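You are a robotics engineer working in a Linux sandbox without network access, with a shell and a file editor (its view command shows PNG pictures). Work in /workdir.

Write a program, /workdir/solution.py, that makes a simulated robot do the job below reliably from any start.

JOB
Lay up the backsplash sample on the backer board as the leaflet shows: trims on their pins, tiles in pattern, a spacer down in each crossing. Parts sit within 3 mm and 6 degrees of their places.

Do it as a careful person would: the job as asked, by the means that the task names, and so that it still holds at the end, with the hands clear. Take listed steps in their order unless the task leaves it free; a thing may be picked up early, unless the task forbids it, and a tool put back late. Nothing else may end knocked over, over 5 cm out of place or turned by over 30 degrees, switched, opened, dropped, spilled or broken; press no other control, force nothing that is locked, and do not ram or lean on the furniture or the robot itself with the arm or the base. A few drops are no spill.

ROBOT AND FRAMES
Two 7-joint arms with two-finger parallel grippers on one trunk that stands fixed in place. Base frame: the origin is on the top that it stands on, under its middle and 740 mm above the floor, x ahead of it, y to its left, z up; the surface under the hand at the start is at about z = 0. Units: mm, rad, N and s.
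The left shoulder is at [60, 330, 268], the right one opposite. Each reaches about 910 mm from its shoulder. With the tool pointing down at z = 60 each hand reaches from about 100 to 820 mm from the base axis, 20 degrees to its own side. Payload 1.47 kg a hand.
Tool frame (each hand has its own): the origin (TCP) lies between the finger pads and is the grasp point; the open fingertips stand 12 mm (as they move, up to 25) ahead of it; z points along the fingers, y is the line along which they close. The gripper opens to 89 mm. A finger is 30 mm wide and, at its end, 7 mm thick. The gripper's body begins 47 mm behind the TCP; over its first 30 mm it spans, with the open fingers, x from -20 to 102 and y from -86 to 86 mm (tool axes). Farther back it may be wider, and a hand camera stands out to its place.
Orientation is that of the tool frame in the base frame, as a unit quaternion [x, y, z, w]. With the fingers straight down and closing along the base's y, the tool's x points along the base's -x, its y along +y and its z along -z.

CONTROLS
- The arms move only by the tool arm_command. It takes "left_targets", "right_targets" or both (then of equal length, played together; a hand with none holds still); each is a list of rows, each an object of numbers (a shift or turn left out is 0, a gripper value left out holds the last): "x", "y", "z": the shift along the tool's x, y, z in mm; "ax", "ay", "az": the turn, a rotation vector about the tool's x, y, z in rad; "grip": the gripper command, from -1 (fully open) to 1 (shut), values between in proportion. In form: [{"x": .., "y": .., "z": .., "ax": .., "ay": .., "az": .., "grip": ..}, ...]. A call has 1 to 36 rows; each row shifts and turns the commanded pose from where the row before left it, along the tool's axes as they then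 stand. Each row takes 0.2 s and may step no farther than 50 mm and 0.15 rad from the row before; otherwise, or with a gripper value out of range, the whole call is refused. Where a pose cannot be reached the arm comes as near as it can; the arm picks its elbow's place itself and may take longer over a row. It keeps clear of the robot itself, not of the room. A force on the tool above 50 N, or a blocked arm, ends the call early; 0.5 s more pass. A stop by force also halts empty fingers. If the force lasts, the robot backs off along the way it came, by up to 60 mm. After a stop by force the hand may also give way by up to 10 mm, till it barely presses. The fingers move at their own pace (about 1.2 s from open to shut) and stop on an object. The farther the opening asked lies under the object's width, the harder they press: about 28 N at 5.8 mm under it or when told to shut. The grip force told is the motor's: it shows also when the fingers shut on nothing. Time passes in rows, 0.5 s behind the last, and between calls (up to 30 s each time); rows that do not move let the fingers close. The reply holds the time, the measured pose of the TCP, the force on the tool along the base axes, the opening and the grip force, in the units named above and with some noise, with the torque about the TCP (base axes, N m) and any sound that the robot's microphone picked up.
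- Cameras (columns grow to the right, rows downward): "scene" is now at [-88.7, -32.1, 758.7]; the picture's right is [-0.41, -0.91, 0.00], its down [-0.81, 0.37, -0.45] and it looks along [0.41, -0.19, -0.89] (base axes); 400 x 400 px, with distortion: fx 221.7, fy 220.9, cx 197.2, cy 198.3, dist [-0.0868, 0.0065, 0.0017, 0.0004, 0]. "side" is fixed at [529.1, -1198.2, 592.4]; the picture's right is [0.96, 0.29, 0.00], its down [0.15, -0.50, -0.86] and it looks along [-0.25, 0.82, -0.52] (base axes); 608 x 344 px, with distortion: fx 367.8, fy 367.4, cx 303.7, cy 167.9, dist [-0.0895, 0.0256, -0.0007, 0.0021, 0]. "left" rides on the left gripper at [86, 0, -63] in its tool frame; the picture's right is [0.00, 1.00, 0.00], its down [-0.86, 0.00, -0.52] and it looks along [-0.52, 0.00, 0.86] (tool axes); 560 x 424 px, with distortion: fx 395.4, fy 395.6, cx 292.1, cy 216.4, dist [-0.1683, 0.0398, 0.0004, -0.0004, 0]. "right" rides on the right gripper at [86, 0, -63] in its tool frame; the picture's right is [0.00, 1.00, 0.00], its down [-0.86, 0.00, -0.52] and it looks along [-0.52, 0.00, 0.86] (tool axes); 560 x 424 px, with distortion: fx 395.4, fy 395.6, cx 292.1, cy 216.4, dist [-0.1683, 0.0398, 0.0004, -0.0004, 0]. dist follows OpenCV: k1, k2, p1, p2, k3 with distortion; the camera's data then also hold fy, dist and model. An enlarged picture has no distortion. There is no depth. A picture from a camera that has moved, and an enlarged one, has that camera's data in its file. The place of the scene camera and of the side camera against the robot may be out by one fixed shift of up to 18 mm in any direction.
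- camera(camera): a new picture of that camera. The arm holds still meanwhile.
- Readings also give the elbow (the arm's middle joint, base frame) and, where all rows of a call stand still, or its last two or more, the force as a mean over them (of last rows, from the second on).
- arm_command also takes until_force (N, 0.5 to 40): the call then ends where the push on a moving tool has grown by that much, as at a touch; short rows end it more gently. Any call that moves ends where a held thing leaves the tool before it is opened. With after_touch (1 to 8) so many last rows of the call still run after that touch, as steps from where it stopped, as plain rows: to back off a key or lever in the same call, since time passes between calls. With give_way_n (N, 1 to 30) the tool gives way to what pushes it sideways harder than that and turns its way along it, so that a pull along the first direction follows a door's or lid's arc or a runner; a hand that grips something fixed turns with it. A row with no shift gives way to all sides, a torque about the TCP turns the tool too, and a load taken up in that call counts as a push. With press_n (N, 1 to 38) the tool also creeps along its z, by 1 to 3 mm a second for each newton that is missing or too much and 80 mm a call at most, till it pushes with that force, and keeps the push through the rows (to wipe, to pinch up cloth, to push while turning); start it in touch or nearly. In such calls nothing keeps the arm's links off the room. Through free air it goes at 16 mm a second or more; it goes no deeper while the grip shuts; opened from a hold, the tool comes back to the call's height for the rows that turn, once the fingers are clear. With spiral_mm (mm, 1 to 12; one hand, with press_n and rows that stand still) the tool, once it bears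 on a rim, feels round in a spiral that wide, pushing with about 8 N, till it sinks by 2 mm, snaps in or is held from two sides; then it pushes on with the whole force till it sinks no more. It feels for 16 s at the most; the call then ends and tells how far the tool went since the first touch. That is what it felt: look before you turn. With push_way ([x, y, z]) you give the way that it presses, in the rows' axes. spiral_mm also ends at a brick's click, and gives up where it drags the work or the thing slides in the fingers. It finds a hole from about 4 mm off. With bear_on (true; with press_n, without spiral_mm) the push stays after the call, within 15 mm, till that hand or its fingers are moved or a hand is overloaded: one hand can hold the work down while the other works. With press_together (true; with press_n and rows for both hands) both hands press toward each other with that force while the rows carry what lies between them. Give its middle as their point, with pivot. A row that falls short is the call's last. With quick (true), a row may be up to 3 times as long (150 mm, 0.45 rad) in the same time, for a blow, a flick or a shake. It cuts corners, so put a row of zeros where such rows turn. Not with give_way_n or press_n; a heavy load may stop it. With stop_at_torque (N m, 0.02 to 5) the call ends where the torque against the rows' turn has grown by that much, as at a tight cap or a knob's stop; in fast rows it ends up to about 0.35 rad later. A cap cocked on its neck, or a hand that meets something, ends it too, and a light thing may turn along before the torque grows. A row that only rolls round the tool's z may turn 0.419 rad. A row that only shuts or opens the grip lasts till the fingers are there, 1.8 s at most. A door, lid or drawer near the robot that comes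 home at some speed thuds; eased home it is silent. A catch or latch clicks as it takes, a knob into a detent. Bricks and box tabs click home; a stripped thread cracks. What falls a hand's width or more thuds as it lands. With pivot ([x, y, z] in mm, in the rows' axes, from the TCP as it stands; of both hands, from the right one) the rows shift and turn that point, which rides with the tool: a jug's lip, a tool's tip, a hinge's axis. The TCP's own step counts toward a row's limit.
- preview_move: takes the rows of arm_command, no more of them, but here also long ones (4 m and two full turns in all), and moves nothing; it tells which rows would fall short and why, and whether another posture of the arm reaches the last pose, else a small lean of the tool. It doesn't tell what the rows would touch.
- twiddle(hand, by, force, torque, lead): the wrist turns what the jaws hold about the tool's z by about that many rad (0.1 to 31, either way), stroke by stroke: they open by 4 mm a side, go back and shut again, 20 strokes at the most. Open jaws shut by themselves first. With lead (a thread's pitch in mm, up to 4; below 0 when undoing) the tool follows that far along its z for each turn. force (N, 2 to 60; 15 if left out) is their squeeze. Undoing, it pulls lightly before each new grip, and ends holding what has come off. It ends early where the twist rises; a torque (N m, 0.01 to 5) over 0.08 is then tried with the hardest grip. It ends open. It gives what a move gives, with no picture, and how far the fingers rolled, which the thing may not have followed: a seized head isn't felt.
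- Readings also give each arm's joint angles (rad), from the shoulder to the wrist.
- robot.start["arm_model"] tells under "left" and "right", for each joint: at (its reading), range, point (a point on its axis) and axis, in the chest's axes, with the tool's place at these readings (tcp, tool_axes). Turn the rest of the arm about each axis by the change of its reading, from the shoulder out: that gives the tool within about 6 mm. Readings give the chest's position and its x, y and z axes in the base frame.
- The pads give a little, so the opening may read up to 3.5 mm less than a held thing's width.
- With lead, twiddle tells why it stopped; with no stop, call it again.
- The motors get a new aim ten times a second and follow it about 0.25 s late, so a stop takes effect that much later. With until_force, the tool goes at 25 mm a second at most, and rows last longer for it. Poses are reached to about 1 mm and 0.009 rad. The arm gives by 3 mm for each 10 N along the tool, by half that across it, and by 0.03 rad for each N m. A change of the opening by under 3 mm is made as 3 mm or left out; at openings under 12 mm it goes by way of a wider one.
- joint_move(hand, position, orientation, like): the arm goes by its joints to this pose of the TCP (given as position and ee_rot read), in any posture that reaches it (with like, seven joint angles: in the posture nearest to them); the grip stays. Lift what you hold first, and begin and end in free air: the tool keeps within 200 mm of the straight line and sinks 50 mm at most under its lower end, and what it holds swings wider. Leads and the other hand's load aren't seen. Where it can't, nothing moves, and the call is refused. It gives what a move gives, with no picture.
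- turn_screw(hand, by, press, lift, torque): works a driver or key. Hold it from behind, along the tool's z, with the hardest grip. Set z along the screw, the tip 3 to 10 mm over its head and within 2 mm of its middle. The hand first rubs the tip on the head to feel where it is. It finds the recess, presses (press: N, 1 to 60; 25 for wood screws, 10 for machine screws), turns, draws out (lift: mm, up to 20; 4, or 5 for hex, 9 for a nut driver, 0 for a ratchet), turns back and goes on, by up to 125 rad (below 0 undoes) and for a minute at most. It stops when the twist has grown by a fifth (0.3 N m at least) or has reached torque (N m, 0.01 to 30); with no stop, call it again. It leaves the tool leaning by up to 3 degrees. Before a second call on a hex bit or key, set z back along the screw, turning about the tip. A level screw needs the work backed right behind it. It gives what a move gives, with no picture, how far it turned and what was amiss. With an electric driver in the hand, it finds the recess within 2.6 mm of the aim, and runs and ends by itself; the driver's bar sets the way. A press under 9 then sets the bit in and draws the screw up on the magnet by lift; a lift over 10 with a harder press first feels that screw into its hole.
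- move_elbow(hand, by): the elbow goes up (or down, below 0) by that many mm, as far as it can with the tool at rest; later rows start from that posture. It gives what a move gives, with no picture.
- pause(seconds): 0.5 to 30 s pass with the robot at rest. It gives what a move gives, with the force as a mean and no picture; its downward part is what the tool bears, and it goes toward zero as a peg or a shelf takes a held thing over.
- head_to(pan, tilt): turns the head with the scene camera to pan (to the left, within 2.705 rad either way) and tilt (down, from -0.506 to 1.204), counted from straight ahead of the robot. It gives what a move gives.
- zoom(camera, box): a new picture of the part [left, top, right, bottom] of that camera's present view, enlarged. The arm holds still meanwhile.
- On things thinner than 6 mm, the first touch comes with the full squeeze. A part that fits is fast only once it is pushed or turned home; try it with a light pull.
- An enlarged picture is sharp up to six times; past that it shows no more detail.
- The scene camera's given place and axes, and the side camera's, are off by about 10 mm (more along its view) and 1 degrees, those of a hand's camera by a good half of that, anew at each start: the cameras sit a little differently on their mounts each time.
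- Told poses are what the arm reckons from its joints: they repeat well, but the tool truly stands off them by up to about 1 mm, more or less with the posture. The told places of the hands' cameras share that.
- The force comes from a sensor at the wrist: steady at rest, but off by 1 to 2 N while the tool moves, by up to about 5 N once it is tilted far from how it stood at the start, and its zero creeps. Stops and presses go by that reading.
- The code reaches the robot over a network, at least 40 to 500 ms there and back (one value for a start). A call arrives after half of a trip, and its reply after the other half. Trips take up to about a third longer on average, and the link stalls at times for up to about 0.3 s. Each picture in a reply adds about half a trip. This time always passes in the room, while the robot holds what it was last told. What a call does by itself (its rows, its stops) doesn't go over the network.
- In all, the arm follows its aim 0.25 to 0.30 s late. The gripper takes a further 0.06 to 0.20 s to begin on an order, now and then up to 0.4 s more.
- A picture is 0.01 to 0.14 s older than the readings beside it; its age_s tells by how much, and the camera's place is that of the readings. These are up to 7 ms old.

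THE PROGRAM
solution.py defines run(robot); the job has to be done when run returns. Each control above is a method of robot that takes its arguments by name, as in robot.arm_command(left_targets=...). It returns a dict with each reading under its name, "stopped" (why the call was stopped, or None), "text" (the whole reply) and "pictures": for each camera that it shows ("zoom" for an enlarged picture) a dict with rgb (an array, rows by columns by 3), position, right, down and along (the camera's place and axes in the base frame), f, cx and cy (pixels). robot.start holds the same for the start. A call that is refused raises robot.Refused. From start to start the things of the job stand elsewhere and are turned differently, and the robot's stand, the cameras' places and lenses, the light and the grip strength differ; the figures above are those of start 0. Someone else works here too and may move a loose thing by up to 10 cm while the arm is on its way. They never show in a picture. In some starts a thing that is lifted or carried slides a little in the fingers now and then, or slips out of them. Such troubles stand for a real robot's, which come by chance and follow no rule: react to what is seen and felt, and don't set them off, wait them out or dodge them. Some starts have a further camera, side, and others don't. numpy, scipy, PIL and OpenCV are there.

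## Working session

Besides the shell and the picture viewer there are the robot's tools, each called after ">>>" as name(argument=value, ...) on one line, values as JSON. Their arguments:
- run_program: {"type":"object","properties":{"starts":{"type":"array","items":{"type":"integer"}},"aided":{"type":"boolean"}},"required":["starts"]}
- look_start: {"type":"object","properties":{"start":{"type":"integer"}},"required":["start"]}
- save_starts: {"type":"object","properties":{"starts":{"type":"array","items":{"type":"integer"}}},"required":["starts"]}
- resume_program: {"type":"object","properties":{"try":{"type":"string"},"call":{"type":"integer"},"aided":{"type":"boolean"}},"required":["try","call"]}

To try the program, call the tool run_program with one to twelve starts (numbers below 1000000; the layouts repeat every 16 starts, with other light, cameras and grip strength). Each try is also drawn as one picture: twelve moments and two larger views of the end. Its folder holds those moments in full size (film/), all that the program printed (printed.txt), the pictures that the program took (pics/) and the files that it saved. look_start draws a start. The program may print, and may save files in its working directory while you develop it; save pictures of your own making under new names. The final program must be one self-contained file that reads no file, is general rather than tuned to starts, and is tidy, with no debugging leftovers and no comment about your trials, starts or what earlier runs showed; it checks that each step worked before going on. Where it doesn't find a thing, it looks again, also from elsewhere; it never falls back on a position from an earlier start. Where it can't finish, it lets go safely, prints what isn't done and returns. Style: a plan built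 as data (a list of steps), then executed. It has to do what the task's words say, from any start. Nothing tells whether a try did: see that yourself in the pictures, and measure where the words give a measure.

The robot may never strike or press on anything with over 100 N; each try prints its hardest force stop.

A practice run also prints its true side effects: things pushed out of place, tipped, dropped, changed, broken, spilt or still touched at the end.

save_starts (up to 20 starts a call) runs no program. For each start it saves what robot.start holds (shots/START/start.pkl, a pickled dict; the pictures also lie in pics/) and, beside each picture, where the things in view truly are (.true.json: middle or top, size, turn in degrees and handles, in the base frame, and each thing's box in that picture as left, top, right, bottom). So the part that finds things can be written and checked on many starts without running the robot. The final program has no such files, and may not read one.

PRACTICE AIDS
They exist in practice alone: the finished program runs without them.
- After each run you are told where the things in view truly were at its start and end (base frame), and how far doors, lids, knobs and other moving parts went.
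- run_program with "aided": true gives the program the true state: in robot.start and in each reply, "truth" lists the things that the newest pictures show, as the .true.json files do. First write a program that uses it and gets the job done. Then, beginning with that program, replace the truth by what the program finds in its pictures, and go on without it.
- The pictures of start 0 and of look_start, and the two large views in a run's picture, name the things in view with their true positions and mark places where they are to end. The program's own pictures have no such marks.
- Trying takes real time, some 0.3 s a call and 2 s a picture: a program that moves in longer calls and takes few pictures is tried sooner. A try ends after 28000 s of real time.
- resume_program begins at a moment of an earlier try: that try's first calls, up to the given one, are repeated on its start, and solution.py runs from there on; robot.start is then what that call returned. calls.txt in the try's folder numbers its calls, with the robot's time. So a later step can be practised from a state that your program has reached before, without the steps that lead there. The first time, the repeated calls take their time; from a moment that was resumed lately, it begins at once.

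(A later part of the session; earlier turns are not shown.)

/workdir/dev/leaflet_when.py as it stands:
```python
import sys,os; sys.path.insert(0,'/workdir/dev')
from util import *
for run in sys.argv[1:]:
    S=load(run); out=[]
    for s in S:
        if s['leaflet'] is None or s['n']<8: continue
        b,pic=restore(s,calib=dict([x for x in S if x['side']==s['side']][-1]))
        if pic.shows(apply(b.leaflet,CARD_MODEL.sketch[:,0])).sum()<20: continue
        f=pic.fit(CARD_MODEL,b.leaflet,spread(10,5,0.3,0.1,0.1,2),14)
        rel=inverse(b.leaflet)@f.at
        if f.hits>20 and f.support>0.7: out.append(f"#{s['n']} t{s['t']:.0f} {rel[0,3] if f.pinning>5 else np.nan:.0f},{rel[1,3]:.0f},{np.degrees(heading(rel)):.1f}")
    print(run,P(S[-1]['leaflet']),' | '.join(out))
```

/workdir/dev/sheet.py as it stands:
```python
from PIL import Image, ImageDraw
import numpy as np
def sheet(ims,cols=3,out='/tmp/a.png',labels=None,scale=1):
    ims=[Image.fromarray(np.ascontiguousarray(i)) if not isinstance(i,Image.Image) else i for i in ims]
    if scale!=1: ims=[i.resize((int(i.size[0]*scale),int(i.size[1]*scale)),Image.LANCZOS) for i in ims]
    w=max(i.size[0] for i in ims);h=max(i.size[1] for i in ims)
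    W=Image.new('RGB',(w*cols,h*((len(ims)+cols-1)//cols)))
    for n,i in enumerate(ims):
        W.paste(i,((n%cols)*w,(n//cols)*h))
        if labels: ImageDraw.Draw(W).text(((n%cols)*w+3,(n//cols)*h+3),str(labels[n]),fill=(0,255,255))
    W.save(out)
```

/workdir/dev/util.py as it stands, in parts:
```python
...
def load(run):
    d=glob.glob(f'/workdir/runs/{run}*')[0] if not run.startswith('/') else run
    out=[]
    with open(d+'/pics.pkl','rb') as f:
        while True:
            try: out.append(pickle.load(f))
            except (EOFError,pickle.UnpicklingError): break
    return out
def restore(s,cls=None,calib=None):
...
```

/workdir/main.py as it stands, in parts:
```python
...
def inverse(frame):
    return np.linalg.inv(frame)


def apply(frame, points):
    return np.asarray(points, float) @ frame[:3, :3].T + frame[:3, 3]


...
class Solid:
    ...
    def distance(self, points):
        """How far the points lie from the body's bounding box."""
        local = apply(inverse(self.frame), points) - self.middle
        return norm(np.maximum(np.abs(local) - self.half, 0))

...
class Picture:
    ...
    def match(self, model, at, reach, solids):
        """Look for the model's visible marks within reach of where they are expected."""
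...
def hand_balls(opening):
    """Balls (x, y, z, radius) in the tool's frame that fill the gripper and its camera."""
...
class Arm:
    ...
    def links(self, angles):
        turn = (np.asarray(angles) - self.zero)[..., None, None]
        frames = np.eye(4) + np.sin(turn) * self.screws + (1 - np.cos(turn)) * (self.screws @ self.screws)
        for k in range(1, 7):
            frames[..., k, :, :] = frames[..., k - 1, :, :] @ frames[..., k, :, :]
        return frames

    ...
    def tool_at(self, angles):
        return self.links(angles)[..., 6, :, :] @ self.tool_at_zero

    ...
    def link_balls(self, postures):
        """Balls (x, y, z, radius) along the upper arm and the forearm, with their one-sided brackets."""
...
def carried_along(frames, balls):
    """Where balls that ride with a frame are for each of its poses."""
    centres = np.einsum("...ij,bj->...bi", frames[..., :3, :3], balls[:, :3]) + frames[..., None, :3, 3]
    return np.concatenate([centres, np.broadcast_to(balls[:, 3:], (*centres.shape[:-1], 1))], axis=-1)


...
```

```bash
cd /workdir && export OMP_NUM_THREADS=1 && cat > dev/clearance.py <<'EOF'
"""Nominal room between the arm and the leaflet for each logged move (joint moves along their straight way)."""
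import sys,os,re; sys.path.insert(0,'/workdir/dev')
from util import *
def moves(run):
    S=load(run); b,_=restore(S[-1]); last={}; d=glob.glob(f'/workdir/runs/{run}*')[0]
    for l in open(d+'/log.txt',errors='replace'):
        m=re.match(r'\[\s*(\S+) c(\d+)\]    \. (\w+) (\w) (\d+) (\(.*?\)) w (\S+) F (\[.*?\]) q (\[.*?\])(.*)',l)
        if not m: continue
        arm=b.arms[m[4]=='r']; q=np.array(json.loads(m[9])); q0=last.get(m[4],q); last[m[4]]=q
        Q=np.linspace(q0,q,40) if m[3]=='joint' or int(m[5])<12 else q[None]
        balls=hand_balls(float(m[7])); hand=carried_along(arm.tool_at(Q),balls); links=arm.link_balls(Q)
        dh=np.min([s.distance(hand[...,:3])-hand[...,3] for s in b.tall[2:4]],axis=0); dl=np.min([s.distance(links[...,:3])-links[...,3] for s in b.tall[2:4]],axis=0)
        i,k=np.unravel_index(dh.argmin(),dh.shape); j,n=np.unravel_index(dl.argmin(),dl.shape)
        yield float(m[1]),int(m[2]),m[3],m[4],m[5],m[6],m[8],dh.min(),balls[k],i/max(len(Q)-1,1),apply(inverse(b.leaflet),hand[i,k,:3]),dl.min(),n,m[10][:12]
if __name__=='__main__':
    for run in sys.argv[2:]:
        print('==',run)
        for r in moves(run):
            if min(r[7],r[11]-10)<float(sys.argv[1]): print(f"{r[0]:.0f} c{r[1]} {r[2]} {r[3]} {r[4]} {r[5]} F{r[6]} hand {r[7]:.0f} {r[8].round()} at {r[9]:.1f} {r[10].round()} links {r[11]:.0f}#{r[12]} {r[13]}")
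EOF
python3 dev/clearance.py 17 040_start602 040_start615 | head -70
```

```text
== 040_start602
878 c576 arm_c l 10 (480.2,121.4,36.6 y58.0) F[0.2, -0.1, 0.0] hand 15 [ 9. 17. 21.  4.] at 1.0 [ -7. -13.  15.] links 168#20  {'until_for
904 c597 arm_c l 10 (478.9,29.5,37.0 y90.5) F[0.1, -0.2, 0.1] hand 16 [  0.  26. -23.  19.] at 1.0 [83. -7. 58.] links 157#20  {'until_for
993 c659 joint l 0 (602.6,391.5,100.0 y69.9 tilt0.1,12.8) F[0.4, -0.1, 0.0] hand 8 [  0.  40. -62.  24.] at 0.3 [-243.   86.  163.] links 123#12  dq 0.04  
1031 c689 arm_c l 2 (576.3,-134.2,62.0 y-144.8 tilt0.1,19.8) F[0.4, 0.1, 0.6] hand 12 [  0.  13. -23.  19.] at 1.0 [243.  50.  86.] links 131#20    
1033 c690 arm_c l 5 (576.2,-133.8,56.1 y-144.8 tilt0.1,19.8) F[0.3, 0.1, 0.7] hand 12 [  0.  13. -23.  19.] at 0.0 [243.  50.  86.] links 127#20  {'until_for
1071 c709 arm_c l 2 (577.6,-133.2,62.5 y-145.6 tilt0.0,20.0) F[0.7, 0.0, 0.5] hand 11 [  0.  13. -23.  19.] at 1.0 [242.  49.  82.] links 129#20    
1072 c710 arm_c l 5 (578.4,-133.6,56.0 y-145.6 tilt0.1,19.9) F[0.5, 0.2, 0.6] hand 11 [  0.  13. -23.  19.] at 1.0 [242.  50.  77.] links 126#20  {'until_for
1108 c724 joint l 0 (581.7,-131.9,118.0 y-153.5 tilt-0.0,20.0) F[0.5, 0.1, -0.2] hand 15 [  0.  13. -23.  19.] at 1.0 [239.  57. 141.] links 158#20  dq 0.05  
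1110 c727 arm_c l 1 (581.4,-132.1,117.6 y-153.5 tilt-0.0,20.0) F[0.5, 0.0, -0.1] hand 15 [  0.  13. -23.  19.] at 0.0 [239.  57. 141.] links 158#20    
1111 c729 arm_c l 2 (581.2,-131.7,61.3 y-153.5 tilt0.0,20.1) F[0.5, 0.3, 0.2] hand 7 [  0.  13. -23.  19.] at 1.0 [237.  55.  84.] links 128#20    
1113 c730 arm_c l 5 (580.9,-132.4,56.3 y-153.5 tilt-0.1,20.0) F[0.2, 0.3, 0.9] hand 7 [  0.  13. -23.  19.] at 0.0 [237.  55.  84.] links 127#20  {'until_for
1149 c744 joint l 0 (582.1,-131.6,118.3 y-153.5 tilt-0.0,19.9) F[0.6, 0.1, 0.2] hand 11 [  0.  13. -23.  19.] at 1.0 [234.  59. 142.] links 157#20  dq 0.04  
1151 c747 arm_c l 1 (582.0,-131.6,117.6 y-153.6 tilt-0.1,19.9) F[0.6, 0.3, 0.0] hand 11 [  0.  13. -23.  19.] at 0.0 [234.  59. 142.] links 157#20    
1152 c749 arm_c l 2 (582.0,-131.5,62.2 y-153.6 tilt0.0,19.9) F[0.8, 0.3, 0.2] hand 6 [  0.  13. -23.  19.] at 0.6 [237.  57. 105.] links 128#20    
1154 c750 arm_c l 5 (582.0,-131.7,56.3 y-153.6 tilt-0.1,19.8) F[0.5, 0.2, 0.7] hand 7 [  0.  13. -23.  19.] at 0.0 [238.  55.  84.] links 125#20  {'until_for
1192 c765 joint r 0 (586.4,-128.7,118.0 y-93.1 tilt0.0,20.1) F[0.3, -0.7, 0.5] hand 15 [-9.  4. 21.  4.] at 1.0 [229.  71. 103.] links 168#12  dq 0.02  
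1194 c768 arm_c r 4 (586.3,-128.6,117.9 y-62.9 tilt-0.0,20.1) F[0.2, -0.7, 0.6] hand 8 [  0. -40. -62.  24.] at 1.0 [244. 116. 173.] links 143#12    
1196 c770 arm_c r 2 (585.8,-128.6,62.0 y-63.0 tilt-0.1,20.2) F[0.4, -0.8, 1.0] hand 8 [  0. -40. -62.  24.] at 0.1 [245. 117. 168.] links 125#12    
1197 c771 arm_c r 5 (585.9,-129.0,57.0 y-63.1 tilt-0.0,20.1) F[0.2, -1.1, 0.8] hand 5 [  0. -40. -62.  24.] at 1.0 [242. 117. 117.] links 121#12  {'until_for
1202 c772 arm_c r 19 (517.4,-133.6,56.5 y-63.0 tilt0.1,20.1) F[1.1, -0.6, 3.9] hand 15 [  0. -40. -62.  24.] at 0.0 [248.  48. 115.] links 167#12  {'press_n':
1203 c773 arm_c r 2 (516.1,-134.3,116.3 y-63.1 tilt0.0,20.0) F[0.0, -0.8, 0.4] hand 15 [  0. -40. -62.  24.] at 0.0 [248.  48. 115.] links 167#12    
1221 c784 arm_c r 10 (519.1,-134.6,36.6 y-154.0) F[0.3, -1.1, 0.8] hand 12 [-40.   0. -96.  24.] at 1.0 [233.  42. 132.] links 140#20  {'until_for
1223 c785 arm_c r 1 (519.2,-134.6,38.3 y-154.0) F[-0.2, -1.2, 3.0] hand 12 [-40.   0. -96.  24.] at 1.0 [232.  42. 132.] links 140#20    
== 040_start615
397 c225 arm_c r 10 (452.6,-159.3,23.9 y-93.5) F[-0.4, 0.5, 0.4] hand 17 [  7. -38.   5.   7.] at 1.0 [-218.  -16.   19.] links 182#20  {'until_for
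1042 c661 arm_c r 10 (479.9,-488.2,37.4 y80.9) F[-0.3, 0.2, 0.3] hand 14 [ 9. 17. 21.  4.] at 1.0 [ 95. -11.  17.] links 177#12  {'until_for
1110 c703 arm_c r 10 (541.6,-655.5,37.0 y-163.3) F[-0.6, 0.1, -0.4] hand 12 [  0.  26. -23.  19.] at 1.0 [241.  22.  57.] links 117#12  {'until_for
1112 c704 arm_c r 1 (541.8,-655.6,37.3 y-163.3) F[-0.7, 0.2, -0.3] hand 12 [  0.  40. -62.  24.] at 0.0 [228.  18.  97.] links 117#12    
```

```bash
cd /workdir && export OMP_NUM_THREADS=1 && sed -e 's/sum()<20/sum()<5/; s/f.hits>20/f.hits>4/' -e 's/rel=inverse(b.leaflet)@f.at/rel=inverse(b.leaflet)@f.at; mx=f.match.points[:,0].mean() if len(f.match.points) else 0/' -e "s/out.append(f\".*\")/out.append(f\"#{s['n']} t{s['t']:.0f} n{f.hits} x{mx:.0f}:{apply(rel,(mx,0,0))[1]:.0f}\")/" dev/leaflet_when.py > /tmp/lw.py; python3 /tmp/lw.py 040_start602 040_start615; ls runs/040_start602/film runs/040_start615/film; N=20 dev/R 040 | grep -A12 "602\|615" | cut -c1-120 | head -50
```

```text
040_start602 (512.1,113.9,0.1 y-89.7) #9 t52 n64 x9:-5 | #10 t56 n67 x23:-1 | #12 t60 n15 x-60:0 | #16 t78 n30 x173:-3 | #17 t88 n31 x-129:-2 | #52 t384 n6 x-211:-2 | #60 t429 n10 x-208:-1 | #61 t432 n6 x-206:0 | #82 t560 n7 x120:-2 | #84 t578 n5 x-192:4 | #85 t584 n9 x-184:-1 | #87 t591 n7 x-168:4 | #88 t594 n7 x-195:-1 | #89 t602 n11 x211:-3 | #90 t605 n7 x210:-3 | #100 t677 n5 x108:-3 | #103 t687 n8 x172:-3 | #108 t722 n13 x-72:-1 | #109 t723 n12 x-76:-1 | #110 t725 n12 x-76:-1 | #111 t727 n16 x-162:-0 | #114 t767 n11 x136:-3 | #115 t768 n11 x140:-3 | #116 t778 n14 x132:-3 | #117 t783 n20 x124:-2 | #118 t785 n19 x136:-3 | #119 t788 n12 x177:-3 | #120 t796 n12 x177:-3 | #126 t840 n14 x36:1 | #127 t841 n13 x36:1 | #128 t844 n19 x100:-1 | #129 t853 n30 x-3:4 | #130 t865 n49 x2:3 | #131 t867 n28 x102:-0 | #138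 t901 n14 x52:-2 | #161 t1043 n33 x0:4 | #162 t1054 n51 x0:3 | #163 t1057 n32 x109:-1 | #166 t1083 n33 x0:4 | #167 t1094 n51 x-1:3 | #168 t1097 n33 x105:-1 | #171 t1123 n30 x-5:5 | #172 t1134 n50 x3:4 | #173 t1137 n32 x108:1 | #176 t1164 n33 x0:6 | #177 t1175 n52 x-3:4 | #178 t1178 n31 x104:1 | #179 t1192 n35 x119:-10 | #180 t1203 n57 x-23:-5 | #182 t1217 n13 x168:-1 | #183 t1230 n7 x-40:6 | #184 t1232 n11 x-48:7 | #185 t1235 n11 x-48:7 | #186 t1239 n11 x-48:7 | #187 t1246 n15 x-48:7 | #188 t1260 n34 x-20:5 | #190 t1265 n23 x-100:7
040_start615 (509.9,-387.2,0.1 y-89.7) #8 t54 n24 x1:3 | #9 t65 n43 x-79:0 | #10 t73 n25 x-40:-2 | #14 t90 n23 x-32:2 | #15 t104 n39 x-48:-0 | #16 t113 n21 x32:0 | #51 t390 n18 x-198:0 | #52 t394 n14 x-194:1 | #105 t751 n6 x-196:1 | #106 t757 n9 x-180:-0 | #107 t759 n8 x-172:-0 | #108 t760 n9 x-176:0 | #109 t762 n9 x-176:0 | #115 t813 n8 x172:-1 | #116 t815 n8 x172:-2 | #117 t818 n6 x196:-2 | #118 t828 n5 x200:-2 | #119 t837 n5 x200:-2 | #124 t883 n9 x64:3 | #125 t885 n8 x68:3 | #126 t888 n9 x135:1 | #134 t944 n18 x-86:7 | #135 t948 n13 x-74:6 | #141 t995 n19 x-115:6 | #142 t999 n16 x-128:6 | #147 t1033 n15 x88:1 | #148 t1037 n12 x76:1 | #151 t1063 n16 x210:-3 | #152 t1067 n14 x209:-3 | #158 t1120 n9 x64:3 | #159 t1127 n9 x72:2 | #160 t1129 n35 x-13:6 | #161 t1132 n27 x22:5
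runs/040_start602/film:
00_0s.png
01_42s.png
02_85s.png
03_127s.png
04_228s.png
05_316s.png
06_437s.png
07_609s.png
08_834s.png
09_975s.png
10_1141s.png
11_1273s.png

runs/040_start615/film:
00_0s.png
01_44s.png
02_84s.png
03_135s.png
04_202s.png
05_288s.png
06_361s.png
07_506s.png
08_700s.png
09_869s.png
10_1016s.png
11_1146s.png
== runs/040_start602 9 drags
[ 104.3 c58] SETBACK the trim is not where it was
[ 252.9 c118] move_aside -> True [cpu 44.98]
[1037.3 c693] SETBACK the spacer is not where it was
[1077.3 c713] SETBACK the spacer is not where it was
[1117.7 c733] SETBACK the spacer is not where it was
[1158.3 c753] SETBACK the spacer is not where it was
0.30 0.58 0.94 0.85 0.89 0.51 0.33 0.20 0.17 0.60 0.55 0.77 0.92 0.32 0.67 0.53 0.79 0.04 0.61 0.72 
== runs/040_start608 1 drags
[ 431.9 c244] SETBACK the green tile is not where it was
[ 767.4 c467] SETBACK the right hand did not get where it was sent
[ 777.4 c474] doubtful_steps DOUBT ['left white tile of row 1'] [cpu 1.35]
1.08 0.89 0.87 0.67 0.65 0.56 0.45 0.44 0.48 0.53 0.64 0.46 0.37 0.84 0.80 0.63 0.36 0.34 0.93 0.76 
--
== runs/040_start615 7 drags
[ 124.2 c57] SETBACK the trim is not where it was
0.88 0.35 0.35 0.55 0.45 0.39 0.38 0.90 0.96 0.92 0.93 0.76 0.41 0.68 0.86 0.40 0.73 1.80 0.53 0.70 
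== runs/040_start618 5 drags
[ 227.2 c108] move_aside -> True [cpu 6.03]
[ 452.5 c270] SETBACK the left hand did not get where it was sent
[ 807.2 c504] move_aside -> True [cpu 0.56]
[ 888.3 c556] SETBACK the left hand did not get where it was sent
[ 928.4 c579] SETBACK the fingers did not close on the green tile
[1191.5 c751] SETBACK the spacer is not where it was
[1228.0 c772] SETBACK the spacer is not where it was
[1286.2 c798] move_aside -> True [cpu 2.36]
0.21 0.84 0.37 0.73 0.95 0.95 0.29 0.49 0.75 0.54 0.64 0.75 0.38 0.42 0.34 0.09 0.48 0.33 0.68 0.29 
```

```bash
cd /workdir && ls && wc -l src/*.py && ls runs 2>/dev/null | tail -5
```

```text
dev
main.py
pics
runs
shots
solution.py
src
start0
   240 src/p1_geometry.py
   179 src/p2_things.py
   224 src/p3_vision.py
   263 src/p4_arm.py
   262 src/p5_mover.py
   434 src/p6_bench.py
   282 src/p7_handler.py
   290 src/p8_job.py
  2174 total
042_start631
042_start633
042_start635
042_start636
042_start650
```

```bash
cd /workdir && cat dev/L dev/R | head -60; V=1 W=200 dev/L 040_start602 796 842 | head -80
```

```text
#!/bin/bash
# usage: L run [from-time] [to-time] ; hides plain calls unless V=1
f=$(ls -d /workdir/runs/$1*|head -1)/log.txt
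awk -v a=${2:-0} -v b=${3:-99999} '{t=substr($0,2,6)+0; if($0~/^\[/) on=(t>=a&&t<=b); if(on) print}' $f | { if [ -z "$V" ]; then grep -v '^\[[^]]*\]    \. ' ; else cat; fi; } | sed -e 's/ \[cpu 0\.[0-9]*\]//' -e 's/ q \[[^]]*\]//' -e 's/  */ /g' | cut -c1-${W:-170}
#!/bin/bash
# R prefix : short report of a batch
cd /workdir
for r in runs/$1_*; do echo "== $r $(grep -ac 'c[0-9]*\] drag ' $r/log.txt) drags"; grep -a "SETBACK\|DOUBT.*'\|PREVIEW\|FAILED\|move_aside -> T\|REFUSED\|REFOUND\|Traceback\|INJECT" $r/log.txt | cut -c1-${W:-130} | head -${N:-16}; grep -a "=====" $r/log.txt | sed 's/.*misfit //; s/ .*//' | tr '\n' ' '; echo; done
[ 797.1 c524] . arm_c l 1 (383.8,-9.8,100.1 y85.4) w 0.0 F [0.3, -0.2, 0.1] 
[ 798.8 c525] . arm_c l 1 (383.8,-9.8,99.8 y85.5) w 61.6 F [0.3, -0.2, 0.0] 
[ 803.1 c526] . joint l 0 (482.8,553.2,99.4 y87.5) w 61.6 F [0.3, 0.0, 0.2] dq 0.01 
[ 803.1 c527] enter 32 routes -> left cost 1.5 (482.6,553.4,100.0 y87.5) (482.6,553.4,24.1 y87.5) (482.6,553.4,69.1 y87.5) (404.4,113.0,69.1 y85.4) (404.4,113.0,51.1 y85.4) (404.4,113.0,36.1 y85.4)
[ 803.1 c528] picture #121 left
[ 803.1 c528] note wanted (483.1,553.2,0.0 y87.4) #121 green:1 white:0 blue :0 trim:0 space:6
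[ 804.7 c529] . arm_c l 1 (482.8,553.3,99.3 y87.5) w 61.6 F [0.4, -0.1, 0.2] 
[ 804.7 c530] enter 32 routes -> left cost 1.5 (483.1,553.2,100.0 y87.4) (483.1,553.2,24.1 y87.4) (483.1,553.2,69.1 y87.4) (404.4,113.0,69.1 y85.4) (404.4,113.0,51.1 y85.4) (404.4,113.0,36.1 y85.4)
[ 806.1 c531] . arm_c l 2 (483.5,553.6,51.9 y87.5) w 61.6 F [0.2, -0.2, 0.4] 
[ 806.1 c532] picture #122 left
[ 806.1 c532] note wanted (482.9,553.2,0.0 y87.4) #122 green:1 white:0 blue :0 trim:0 space:6
[ 809.1 c533] . arm_c l 10 (482.7,553.3,24.0 y87.5) w 61.6 F [0.2, -0.2, 0.5] {'until_force': 5} 
[ 809.1 c533] feel_down by 28.0 short -0.1
[ 811.2 c534] . arm_c l 1 (482.6,553.3,24.0 y87.5) w 50.0 F [-0.3, -0.6, 2.0] 
[ 811.2 c534] pick_up green tile (482.9,553.2,0.0 y87.4) hold (0.0,0.0,24.0 y-0.0) w 50.0
[ 819.1 c535] . arm_c l 36 (358.7,155.8,69.3 y85.8) w 50.0 F [0.2, -0.1, -0.8] 
[ 820.8 c536] . arm_c l 5 (404.6,113.2,68.2 y85.4) w 50.0 F [0.3, -0.2, -0.6] 
[ 823.0 c537] . arm_c l 1 (405.0,113.5,51.5 y85.2) w 50.0 F [0.3, -0.2, -0.6] {'until_force': 10} 
[ 823.0 c538] picture #123 left
[ 823.0 c538] in_hand #123 hold (-0.4,0.5,24.7 y0.1) 60/62 pin17
[ 823.0 c538] fit_board #123 hits 156/170 pin47 d [-0.18 0.38 -0.1 -0.24 0.19 0.01]
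[ 823.0 c538] line_up goal (404.8,111.2,36.8 y85.0) from (405.0,113.5,51.5 y85.2)
[ 824.4 c539] . arm_c l 1 (405.5,111.1,48.9 y85.4) w 50.0 F [0.0, -0.2, -0.7] 
[ 825.3 c540] . arm_c l 1 (405.4,111.3,49.0 y85.4) w 50.0 F [0.1, -0.1, -0.8] 
[ 827.4 c541] . arm_c l 6 (404.9,111.9,36.6 y85.4) w 50.0 F [0.2, -0.3, -0.5] {'until_force': 4} STOP stopped in row 6 (left hand): the force on the tool changed by as much as was asked; the commanded
[ 827.4 c541] feel_down by 15.0 short 2.8
[ 828.3 c542] . arm_c l 1 (405.0,111.9,36.6 y85.4) w 50.0 F [-0.2, -0.4, 1.2] 
[ 829.2 c543] . arm_c l 1 (403.5,111.9,37.2 y85.4) w 50.0 F [0.2, -0.2, -0.8] 
[ 830.5 c544] . arm_c l 1 (404.0,111.9,37.2 y85.4) w 54.3 F [0.3, -0.3, 0.2] 
[ 832.2 c545] . arm_c l 1 (404.3,111.1,60.4 y85.4) w 54.3 F [0.2, -0.2, 0.1] 
[ 832.2 c546] picture #124 left
[ 832.2 c546] fit_board #124 hits 204/238 pin51 d [-0.25 0.31 -0.36 -0.36 0.06 0.02]
[ 832.2 c546] gauge #124 green tile (-0.5,87.1,12.0 y0.4) 104/107 pin35
[ 834.1 c547] . arm_c l 2 (441.6,108.6,58.4 y84.7) w 0.0 F [0.0, -0.3, 0.0] 
[ 834.1 c548] enter 10 routes -> left cost 1.0 (442.6,108.7,59.6 y84.9) (442.6,108.7,39.6 y84.9) (430.3,109.8,39.6 y84.9)
[ 836.4 c549] . arm_c l 7 (441.8,108.2,38.9 y84.7) w 0.0 F [0.1, -0.1, 0.2] {'until_force': 5} 
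[ 836.4 c549] feel_down by 20.0 short -0.7
[ 838.2 c550] . arm_c l 5 (428.9,109.1,38.6 y84.7) w 0.0 F [0.6, 0.0, 0.1] {'until_force': 6} 
[ 838.2 c551] picture #125 left
[ 838.2 c551] fit_board #125 hits 76/92 pin35 d [-0.22 0.22 -0. -0.2 0.35 0.14]
[ 838.2 c551] gauge #125 green tile (-0.6,80.1,12.0 y-0.2) 58/67 pin18
[ 839.7 c552] . arm_c l 2 (426.6,109.5,38.7 y84.7) w 0.0 F [0.5, -0.1, 0.0] {'until_force': 6} 
[ 839.7 c553] picture #126 left
[ 839.7 c553] fit_board #126 hits 75/95 pin28 d [-0.15 0.38 -0.26 -0.31 0.18 0.03]
[ 839.7 c553] gauge #126 green tile (-0.7,77.7,12.0 y-0.2) 66/66 pin19
[ 840.9 c554] . arm_c l 1 (425.5,109.4,38.7 y84.7) w 0.0 F [0.6, -0.2, 0.0] {'until_force': 6} 
[ 840.9 c555] picture #127 left
[ 840.9 c555] fit_board #127 hits 70/90 pin18 d [-0.59 0.58 0.1 -0.22 0.24 0.08]
[ 840.9 c555] gauge #127 green tile (-0.6,76.8,12.0 y-0.2) 65/66 pin17
```

```bash
cd /workdir && cat src/p1_geometry.py src/p2_things.py
```

```text
"""Lay up the backsplash sample: two trims, twelve tiles and six spacers on the backer board.

The hand cameras find the board, the leaflet (an obstacle) and the loose parts, and are calibrated
on the board's own lines.  PLAN is then worked off step by step.  Every part is lined up with the
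board in one picture, set down by touch and looked at again before the next step begins.

Units are mm and rad.  Poses are 4 x 4 matrices, in the base frame unless said otherwise.
"""
import copy
import itertools
from dataclasses import dataclass, field, replace

import cv2
import numpy as np
from scipy.ndimage import gaussian_filter1d
from scipy.optimize import linprog
from scipy.spatial import ConvexHull
from scipy.spatial.transform import Rotation

# ------------------------------------------------------------------------------------ geometry

PI = np.pi
FINGERS_DOWN = np.diag([1.0, -1.0, -1.0, 1.0])


def pose(x=0.0, y=0.0, z=0.0, yaw=0.0):
    c, s = np.cos(yaw), np.sin(yaw)
    return np.array([[c, -s, 0, x], [s, c, 0, y], [0, 0, 1, z], [0, 0, 0, 1.0]])


def twist(change):
    """The pose given by a shift and a rotation vector."""
    result = np.eye(4)
    result[:3, :3] = cv2.Rodrigues(np.array(change[3:], float))[0]
    result[:3, 3] = change[:3]
    return result


def untwist(frame):
    return np.concatenate([frame[:3, 3], cv2.Rodrigues(frame[:3, :3])[0].ravel()])


def frame_of(position, axes):
    result = np.eye(4)
    result[:3, :3] = Rotation.from_matrix(np.transpose(axes)).as_matrix()
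    result[:3, 3] = position
    return result


def inverse(frame):
    return np.linalg.inv(frame)


def apply(frame, points):
    return np.asarray(points, float) @ frame[:3, :3].T + frame[:3, 3]


def heading(frame):
    return np.arctan2(frame[1, 0], frame[0, 0])


def level(frame):
    return pose(*frame[:3, 3], heading(frame))


def tilt(frame):
    return np.arccos(min(abs(frame[2, 2]), 1))


def raised(frame, by):
    return pose(z=by) @ frame


def at_height(frame, z):
    return raised(frame, z - frame[2, 3])


def wrap(angle, period=2 * PI):
    return (angle + period / 2) % period - period / 2


def pitched(angle):
    return twist([0, 0, 0, 0, angle, 0])


def rolled(angle):
    return twist([0, 0, 0, angle, 0, 0])


def turned_like(frame, model, period):
    """The frame, turned by whole periods to head as nearly as it can like the model."""
    turn = heading(model) - heading(frame)
    return frame @ pose(yaw=turn - wrap(turn, period))


def norm(vectors):
    return np.linalg.norm(vectors, axis=-1)


def unit(vectors):
    return vectors / np.maximum(norm(vectors), 1e-9)[..., None]


def apart(a, b):
    """The level distance between two poses."""
    return norm(a[:2, 3] - b[:2, 3])


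def alike(a, b, distance, degrees):
    change = untwist(inverse(a) @ b)
    return norm(change[:3]) < distance and norm(change[3:]) < np.radians(degrees)


def between(a, b, step, turn):
    """Poses on the straight way from a to b, the last being b, at most step and turn apart."""
    change = untwist(inverse(a) @ b)
    count = int(np.ceil(max(norm(change[:3]) / step, norm(change[3:]) / turn, 1e-6)))
    return [a @ twist(change * k / count) for k in range(1, count + 1)]


def lattice(xs, ys, zs):
    return np.array(list(itertools.product(xs, ys, zs)), float)


class Solid:
    """A convex body."""

    def __init__(self, corners):
        self.hull = ConvexHull(corners)
        self.planes = np.unique(self.hull.equations.round(5), axis=0)
        self.middle = (self.hull.max_bound + self.hull.min_bound) / 2
        self.half = (self.hull.max_bound - self.hull.min_bound) / 2
        self.frame = np.eye(4)
        self.depth = 1.0        # it hides a point if it is met within this share of the way there

    def at(self, frame):
        moved = copy.copy(self)
        moved.frame = frame @ self.frame
        return moved

    def grown(self, by):
        larger = copy.copy(self)
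        larger.planes, larger.half = self.planes - (0, 0, 0, by), self.half + by
        return larger

    def as_backdrop(self):
        """The body as one that also hides what is in front of it, by being of the same colour."""
        backdrop = copy.copy(self)
        backdrop.depth = np.inf
        return backdrop

    def distance(self, points):
        """How far the points lie from the body's bounding box."""
        local = apply(inverse(self.frame), points) - self.middle
        return norm(np.maximum(np.abs(local) - self.half, 0))

    def passage(self, starts, ends):
        """The share of their way at which rays enter the body; infinite where they miss it."""
        back = inverse(self.frame)
        starts = apply(back, starts)
        rate = (apply(back, ends) - starts) @ self.planes[:, :3].T
        cut = -(0.15 + self.planes[:, 3] + starts @ self.planes[:, :3].T) / np.where(rate == 0, 1e-9, rate)
        enter = np.where(rate < 0, cut, 0).max(axis=-1)
        return np.where(enter < np.where(rate >= 0, cut, np.inf).min(axis=-1), enter, np.inf)

    def hides(self, eye, points):
        return self.passage(eye, points) < self.depth

    def top(self, points):
        """The height of the body's upper side over or under the points; zero beside it."""
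        feet = points * (1, 1, 0)
        return np.maximum(100.15 - 100 * self.passage(feet + (0, 0, 100), feet), 0)


def block(*layers):
    """A body about the z axis from layers of (half length, half width, z)."""
    return Solid(np.vstack([lattice((-x, x), (-y, y), (z,)) for x, y, z in layers]))


def box(half_length, half_width, bottom, top):
    return block((half_length, half_width, bottom), (half_length, half_width, top))


def drum(*layers):
    """A round body about the z axis from layers of (radius, z)."""
    angles = np.arange(32) * PI / 16
    return Solid([(r * np.cos(a), r * np.sin(a), z) for r, z in layers for a in angles])


# A sketch is an array of marks by which a thing is recognised.  Each mark holds a point, the way
# its edge runs, the normals of the two faces that meet there, and a tint: weights on the logarithms
# of red, green and blue whose sum falls by about one across the edge, from the thing outward.

def stroke(a, b, normals, tint, step):
    a, b = np.array(a, float), np.array(b, float)
    count = max(1, round(norm(b - a) / step))
    return np.array([[a + (b - a) * (k + 0.5) / count, unit(b - a), *normals, tint]
                     for k in range(count)])


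def drawn_line(a, b, tint, step):
    return stroke(a, b, ((0, 0, 1), (0, 0, -1)), tint, step)


def placed_sketch(frame, sketch):
    moved = sketch.copy()
    moved[:, :4] = sketch[:, :4] @ frame[:3, :3].T
    moved[:, 0] += frame[:3, 3]
    return moved


def outline(solid, tint, step):
    hull, strokes = solid.hull, []
    for face, neighbours in enumerate(hull.neighbors):
        for corner, other in enumerate(neighbours):
            normals = hull.equations[[face, other], :3]
            if face < other and normals[0] @ normals[1] < 0.999:
                a, b = hull.points[np.delete(hull.simplices[face], corner)]
                strokes.append(stroke(a, b, normals, tint, step))
    return placed_sketch(solid.frame, np.concatenate(strokes))


@dataclass
class Model:
    """What a thing looks like: its sketch, and the bodies of it that may hide some of its marks."""
    sketch: np.ndarray
    bodies: tuple = ()


def rim_probes(half_length, half_width, inside, outside, step):
    """Pairs of points just inside and just outside a rectangle."""
    pairs = []
    for sign in (-1, 1):
        for x in np.linspace(inside - half_length, half_length - inside, round(2 * half_length / step)):
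            pairs.append([(x, sign * (half_width - inside)), (x, sign * (half_width + outside))])
        for y in np.linspace(inside - half_width, half_width - inside, max(3, round(2 * half_width / step))):
            pairs.append([(sign * (half_length - inside), y), (sign * (half_length + outside), y)])
    return np.array(pairs)


# -------------------------------------------------------------------------- the things and the plan

@dataclass(eq=False)
class Kind:
    """A sort of part.  Its frame lies in the middle of its underside, x along its length."""
    name: str
    body: Solid
    model: Model
    tint: np.ndarray
    hue: tuple                  # ranges of log(red / green) and log(green / blue) against grey
    width: float                # between the finger pads
    tip_height: float           # of the fingertips over its underside, when it is held
    shifts: tuple               # how far from its middle, toward the camera, it may be gripped
    probes: np.ndarray = None
    symmetry: float = PI
    sides: int = 2              # the number of ways round that the hand can take it
    leans: tuple = (0,)         # of the hand that takes it, about the line between the pads
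    fallen_from: "Kind" = None  # for a part on its side: the kind that it is when upright
    righting: np.ndarray = field(default_factory=pose)      # let go in this pose, it comes to rest upright

    @property
    def upright(self):
        return self.fallen_from or self

    @property
    def is_spacer(self):
        return self.probes is None

    @property
    def height(self):
        return 2 * self.body.half[2]

    def has_shape_of(self, other):
        return self.upright.width == other.upright.width

    def footprint(self, margin, z=0.0):
        """Points all over its underside, widened by the margin."""
        return lattice(*(np.linspace(-half, half, int(half / 3) + 2) for half in self.body.half[:2] + margin), (z,))


def tile_kind(name, width, tint, hue):
    half, tint = width / 2, np.array(tint)
    body = block((52, half, 0), (52, half, 7.9), (50.9, half - 1.1, 9))
    glaze = block((51.9, half - 0.1, 5.3), (51.9, half - 0.1, 7.9), (50.8, half - 1.2, 9))
    return Kind(name, body, Model(outline(glaze, tint, 3)), tint, hue, width, tip_height=0.6,
                shifts=(0, 15, -15, 30), probes=rim_probes(52, half, 3, 5, 9))


def trim_kind(name, lie, hole_ends, **grip):
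    """A brass bar with two holes, which show at the given heights of the upright bar."""
    bar, tint = box(98, 8, 0, 12).at(lie), np.array([0, 3.0, -3.0])
    holes = [outline(drum((3.85, z - 0.05), (3.85, z + 0.05)).at(lie @ pose(x)), (-0.6, -0.6, 0), 1)
             for x in (-70, 70) for z in hole_ends]
    body = Solid(apply(lie, bar.hull.points))
    return Kind(name, body, Model(np.concatenate([outline(body, tint, 3), *holes]), [body]), tint,
                ((0.0, 0.45), (0.39, 2.0)), 2 * body.half[1], shifts=(5, 20, 35),
                probes=rim_probes(98, 8, 3, 13, 11), **grip)


def spacer_kind(name, body, lie, **grip):
    """A cross of blades under a flange and a knob.  The roll of a fallen one's blades is left open."""
    blade, tint = block((11, 0.75, 0), (11, 1.5, 2.3), (11, 1.5, 9)), np.array([1.4, -1.4, 0])
    head = [drum((11, 9), (11, 10.5)), drum((7, 10), (7, 26.6), (5.6, 28))]
    cross = [blade, blade.at(pose(yaw=PI / 2))]
    drawn, plain = (head, [drum((11, 0), (11, 9))]) if tilt(lie) else (cross + head, [])
    model = Model(np.concatenate([outline(lump.at(lie), tint, 1) for lump in drawn]),
                  [lump.at(lie).as_backdrop() for lump in drawn + plain])
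    return Kind(name, body, model, tint, ((0.55, 3.0), (-0.4, 0.4)), 14, **grip)


GREEN = tile_kind("green tile", 50, (-3.5, 3.5, 0), ((-0.7, -0.11), (0.03, 0.45)))
WHITE = tile_kind("white tile", 50, (0, 0, 2.2), ((-0.08, 0.07), (-0.1, 0.1)))
LINER = tile_kind("blue liner", 34, (-1.8, 0, 1.8), ((-1.5, -0.04), (-1.2, -0.14)))
TRIM = trim_kind("trim", pose(), [12], tip_height=1.2)
SPACER = spacer_kind("spacer", box(11, 11, 0, 28), pose(),
                     tip_height=11.6, shifts=(0,), symmetry=PI / 2, sides=8, leans=(0, 0.22, -0.22, 0.36, -0.36))
ON_ITS_EDGE = pose(0, 6, 8) @ rolled(PI / 2)
ON_ITS_RIMS = pose(-2.75, 0, 10.67) @ pitched(1.815) @ pose(z=-10.5)
FALLEN = {
    TRIM: trim_kind("fallen trim", ON_ITS_EDGE, [0, 12], tip_height=8.0, fallen_from=TRIM,
                    righting=pose(0, -8, 1.5) @ rolled(PI / 4) @ pose(0, 8) @ inverse(ON_ITS_EDGE)),
    SPACER: spacer_kind("fallen spacer", box(15.6, 11, 0, 24), ON_ITS_RIMS, tip_height=1.2, shifts=(14.5, 16),
                        symmetry=2 * PI, sides=1, leans=(-0.28,), fallen_from=SPACER,
                        righting=pose(9.5) @ pitched(0.35) @ pose(-9.5) @ inverse(ON_ITS_RIMS)),
}
KINDS = (GREEN, WHITE, LINER, TRIM, SPACER)

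# The board's frame lies on the table under its middle, x along the batten and y away from it.
BOARD_TOP = 12.0
SLAB = block((185, 115, 0), (185, 115, 11), (184, 114, BOARD_TOP))
BATTEN = block((160, 9, 11), (160, 9, 18), (159.2, 8.2, 19)).at(pose(y=-104))
PINS = [box(4, 4, 11, 22).at(pose(x, y)) for x in (-169.4, 169.4) for y in (-67, 73)]
NOT_WOOD = np.array([-2.8, 0, 2.8])
WOOD_HUE = ((0.07, 0.26), (0.14, 0.36))
INK = np.array([-4.0, -4.0, -4.0])
BOARD_SKETCH = np.concatenate(
    [[mark for mark in outline(SLAB, NOT_WOOD, 5) if mark[0, 1] > -110 or abs(mark[0, 0]) > 165],
     [mark for mark in outline(BATTEN, -NOT_WOOD, 6) if mark[0, 1] > -97 or abs(mark[0, 0]) > 159]]
    + [drawn_line((-157, y, BOARD_TOP), (157, y, BOARD_TOP), INK, 4) for y in (-43, 11, 49, 103)]
    + [drawn_line((x, -88, BOARD_TOP), (x, 104, BOARD_TOP), INK, 4) for x in (-54, 54)])
BOARD_PROBES = np.array(
    [pair for pair in rim_probes(185, 115, 6, 14, 20) if pair[1, 1] > -115]
    + [[(x, -88), (x, -104)] for x in range(-150, 151, 20)]
    + [[(s * 174, y), (s * 146, y)] for s in (-1, 1) for y in (-101, -104, -107, -110)])

# The leaflet is a card that leans back on a foot; its frame lies in the middle of its lower edge.
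CARD = box(212, 150, -3, 0).at(twist([0, 75, 130, PI / 3, 0, 0]))
CARD_FOOT = box(213, 50, 0, 165).at(pose(y=150))
CARD_MODEL = Model(np.array([mark for mark in outline(CARD, NOT_WOOD, 8) if mark[0, 2] < 90]))
LEAFLET_SHAPE = Solid(np.vstack([lattice((-222, 222), (-8, 205), (-1,)), lattice((-222, 222), (145, 160), (272,))]))
LEAFLET_PROBES = np.array(
    [[(x, 7), (x, -7)] for x in range(-200, 201, 20)]
    + [[(s * 202, y), (s * 222, y)] for s in (-1, 1) for y in (3, 6, 9, 12)])

JOINT = 4.0
FINGER_ROOM = 15.0


@dataclass(frozen=True)
class Step:
    """One part and its place on the board."""
    name: str
    kind: Kind
    x: float
    y: float
    yaw: float = 0.0
    lead: float = 0.0           # a tile is set down this far out, for the finger, and pushed home
    then_check: bool = False    # whether the whole board is looked over after this step

    @property
    def place(self):
        return pose(self.x, self.y, BOARD_TOP, self.yaw)

    def adjoins(self, other):
        """Whether this is a spacer and the other one of the four tiles round it."""
        return self.kind is SPACER and other.lead > 0 and abs(other.x - self.x) < 60 and abs(other.y - self.y) < 35


def row(number, y, ends, middle, lead=FINGER_ROOM - JOINT):
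    places = (("left", -108.2, ends), ("right", 108.2, ends), ("middle", 0, middle))
    return [Step(f"{side} {kind.name} of row {number}", kind, x, y, lead=lead) for side, x, kind in places]


def checked(*steps):
    return [*steps[:-1], replace(steps[-1], then_check=True)]


PLAN = [
    Step("left trim", TRIM, -169.4, 3, PI / 2),
    Step("right trim", TRIM, 169.4, 3, PI / 2),
    *checked(*row(1, -69.9, ends=WHITE, middle=GREEN, lead=FINGER_ROOM),
             *row(2, -15.7, ends=GREEN, middle=WHITE),
             *row(3, 30.5, ends=LINER, middle=LINER),
             *row(4, 76.7, ends=WHITE, middle=GREEN)),
    *checked(*(Step(f"{side} spacer over row {number}", SPACER, x, y)
               for number, y in ((1, -42.8), (2, 11.4), (3, 49.6)) for side, x in (("left", -54), ("right", 54)))),
]


@dataclass(eq=False)
class Part:
    kind: Kind
    at: np.ndarray
    seen_from: float = np.inf   # the camera's distance when it was measured

    @property
    def solid(self):
        return self.kind.body.at(self.at)

    def may_be(self, kind, at):
        """Whether something of that kind at that pose has to be this part."""
        overlaps = self.solid.distance(at[:3, 3]) < 3 and abs((at - self.at)[2, 3]) < 3
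        return kind.has_shape_of(self.kind) and (overlaps or apart(at, self.at) < 20)


class Setback(Exception):
    """Something did not go as meant; the step may be tried again."""
```

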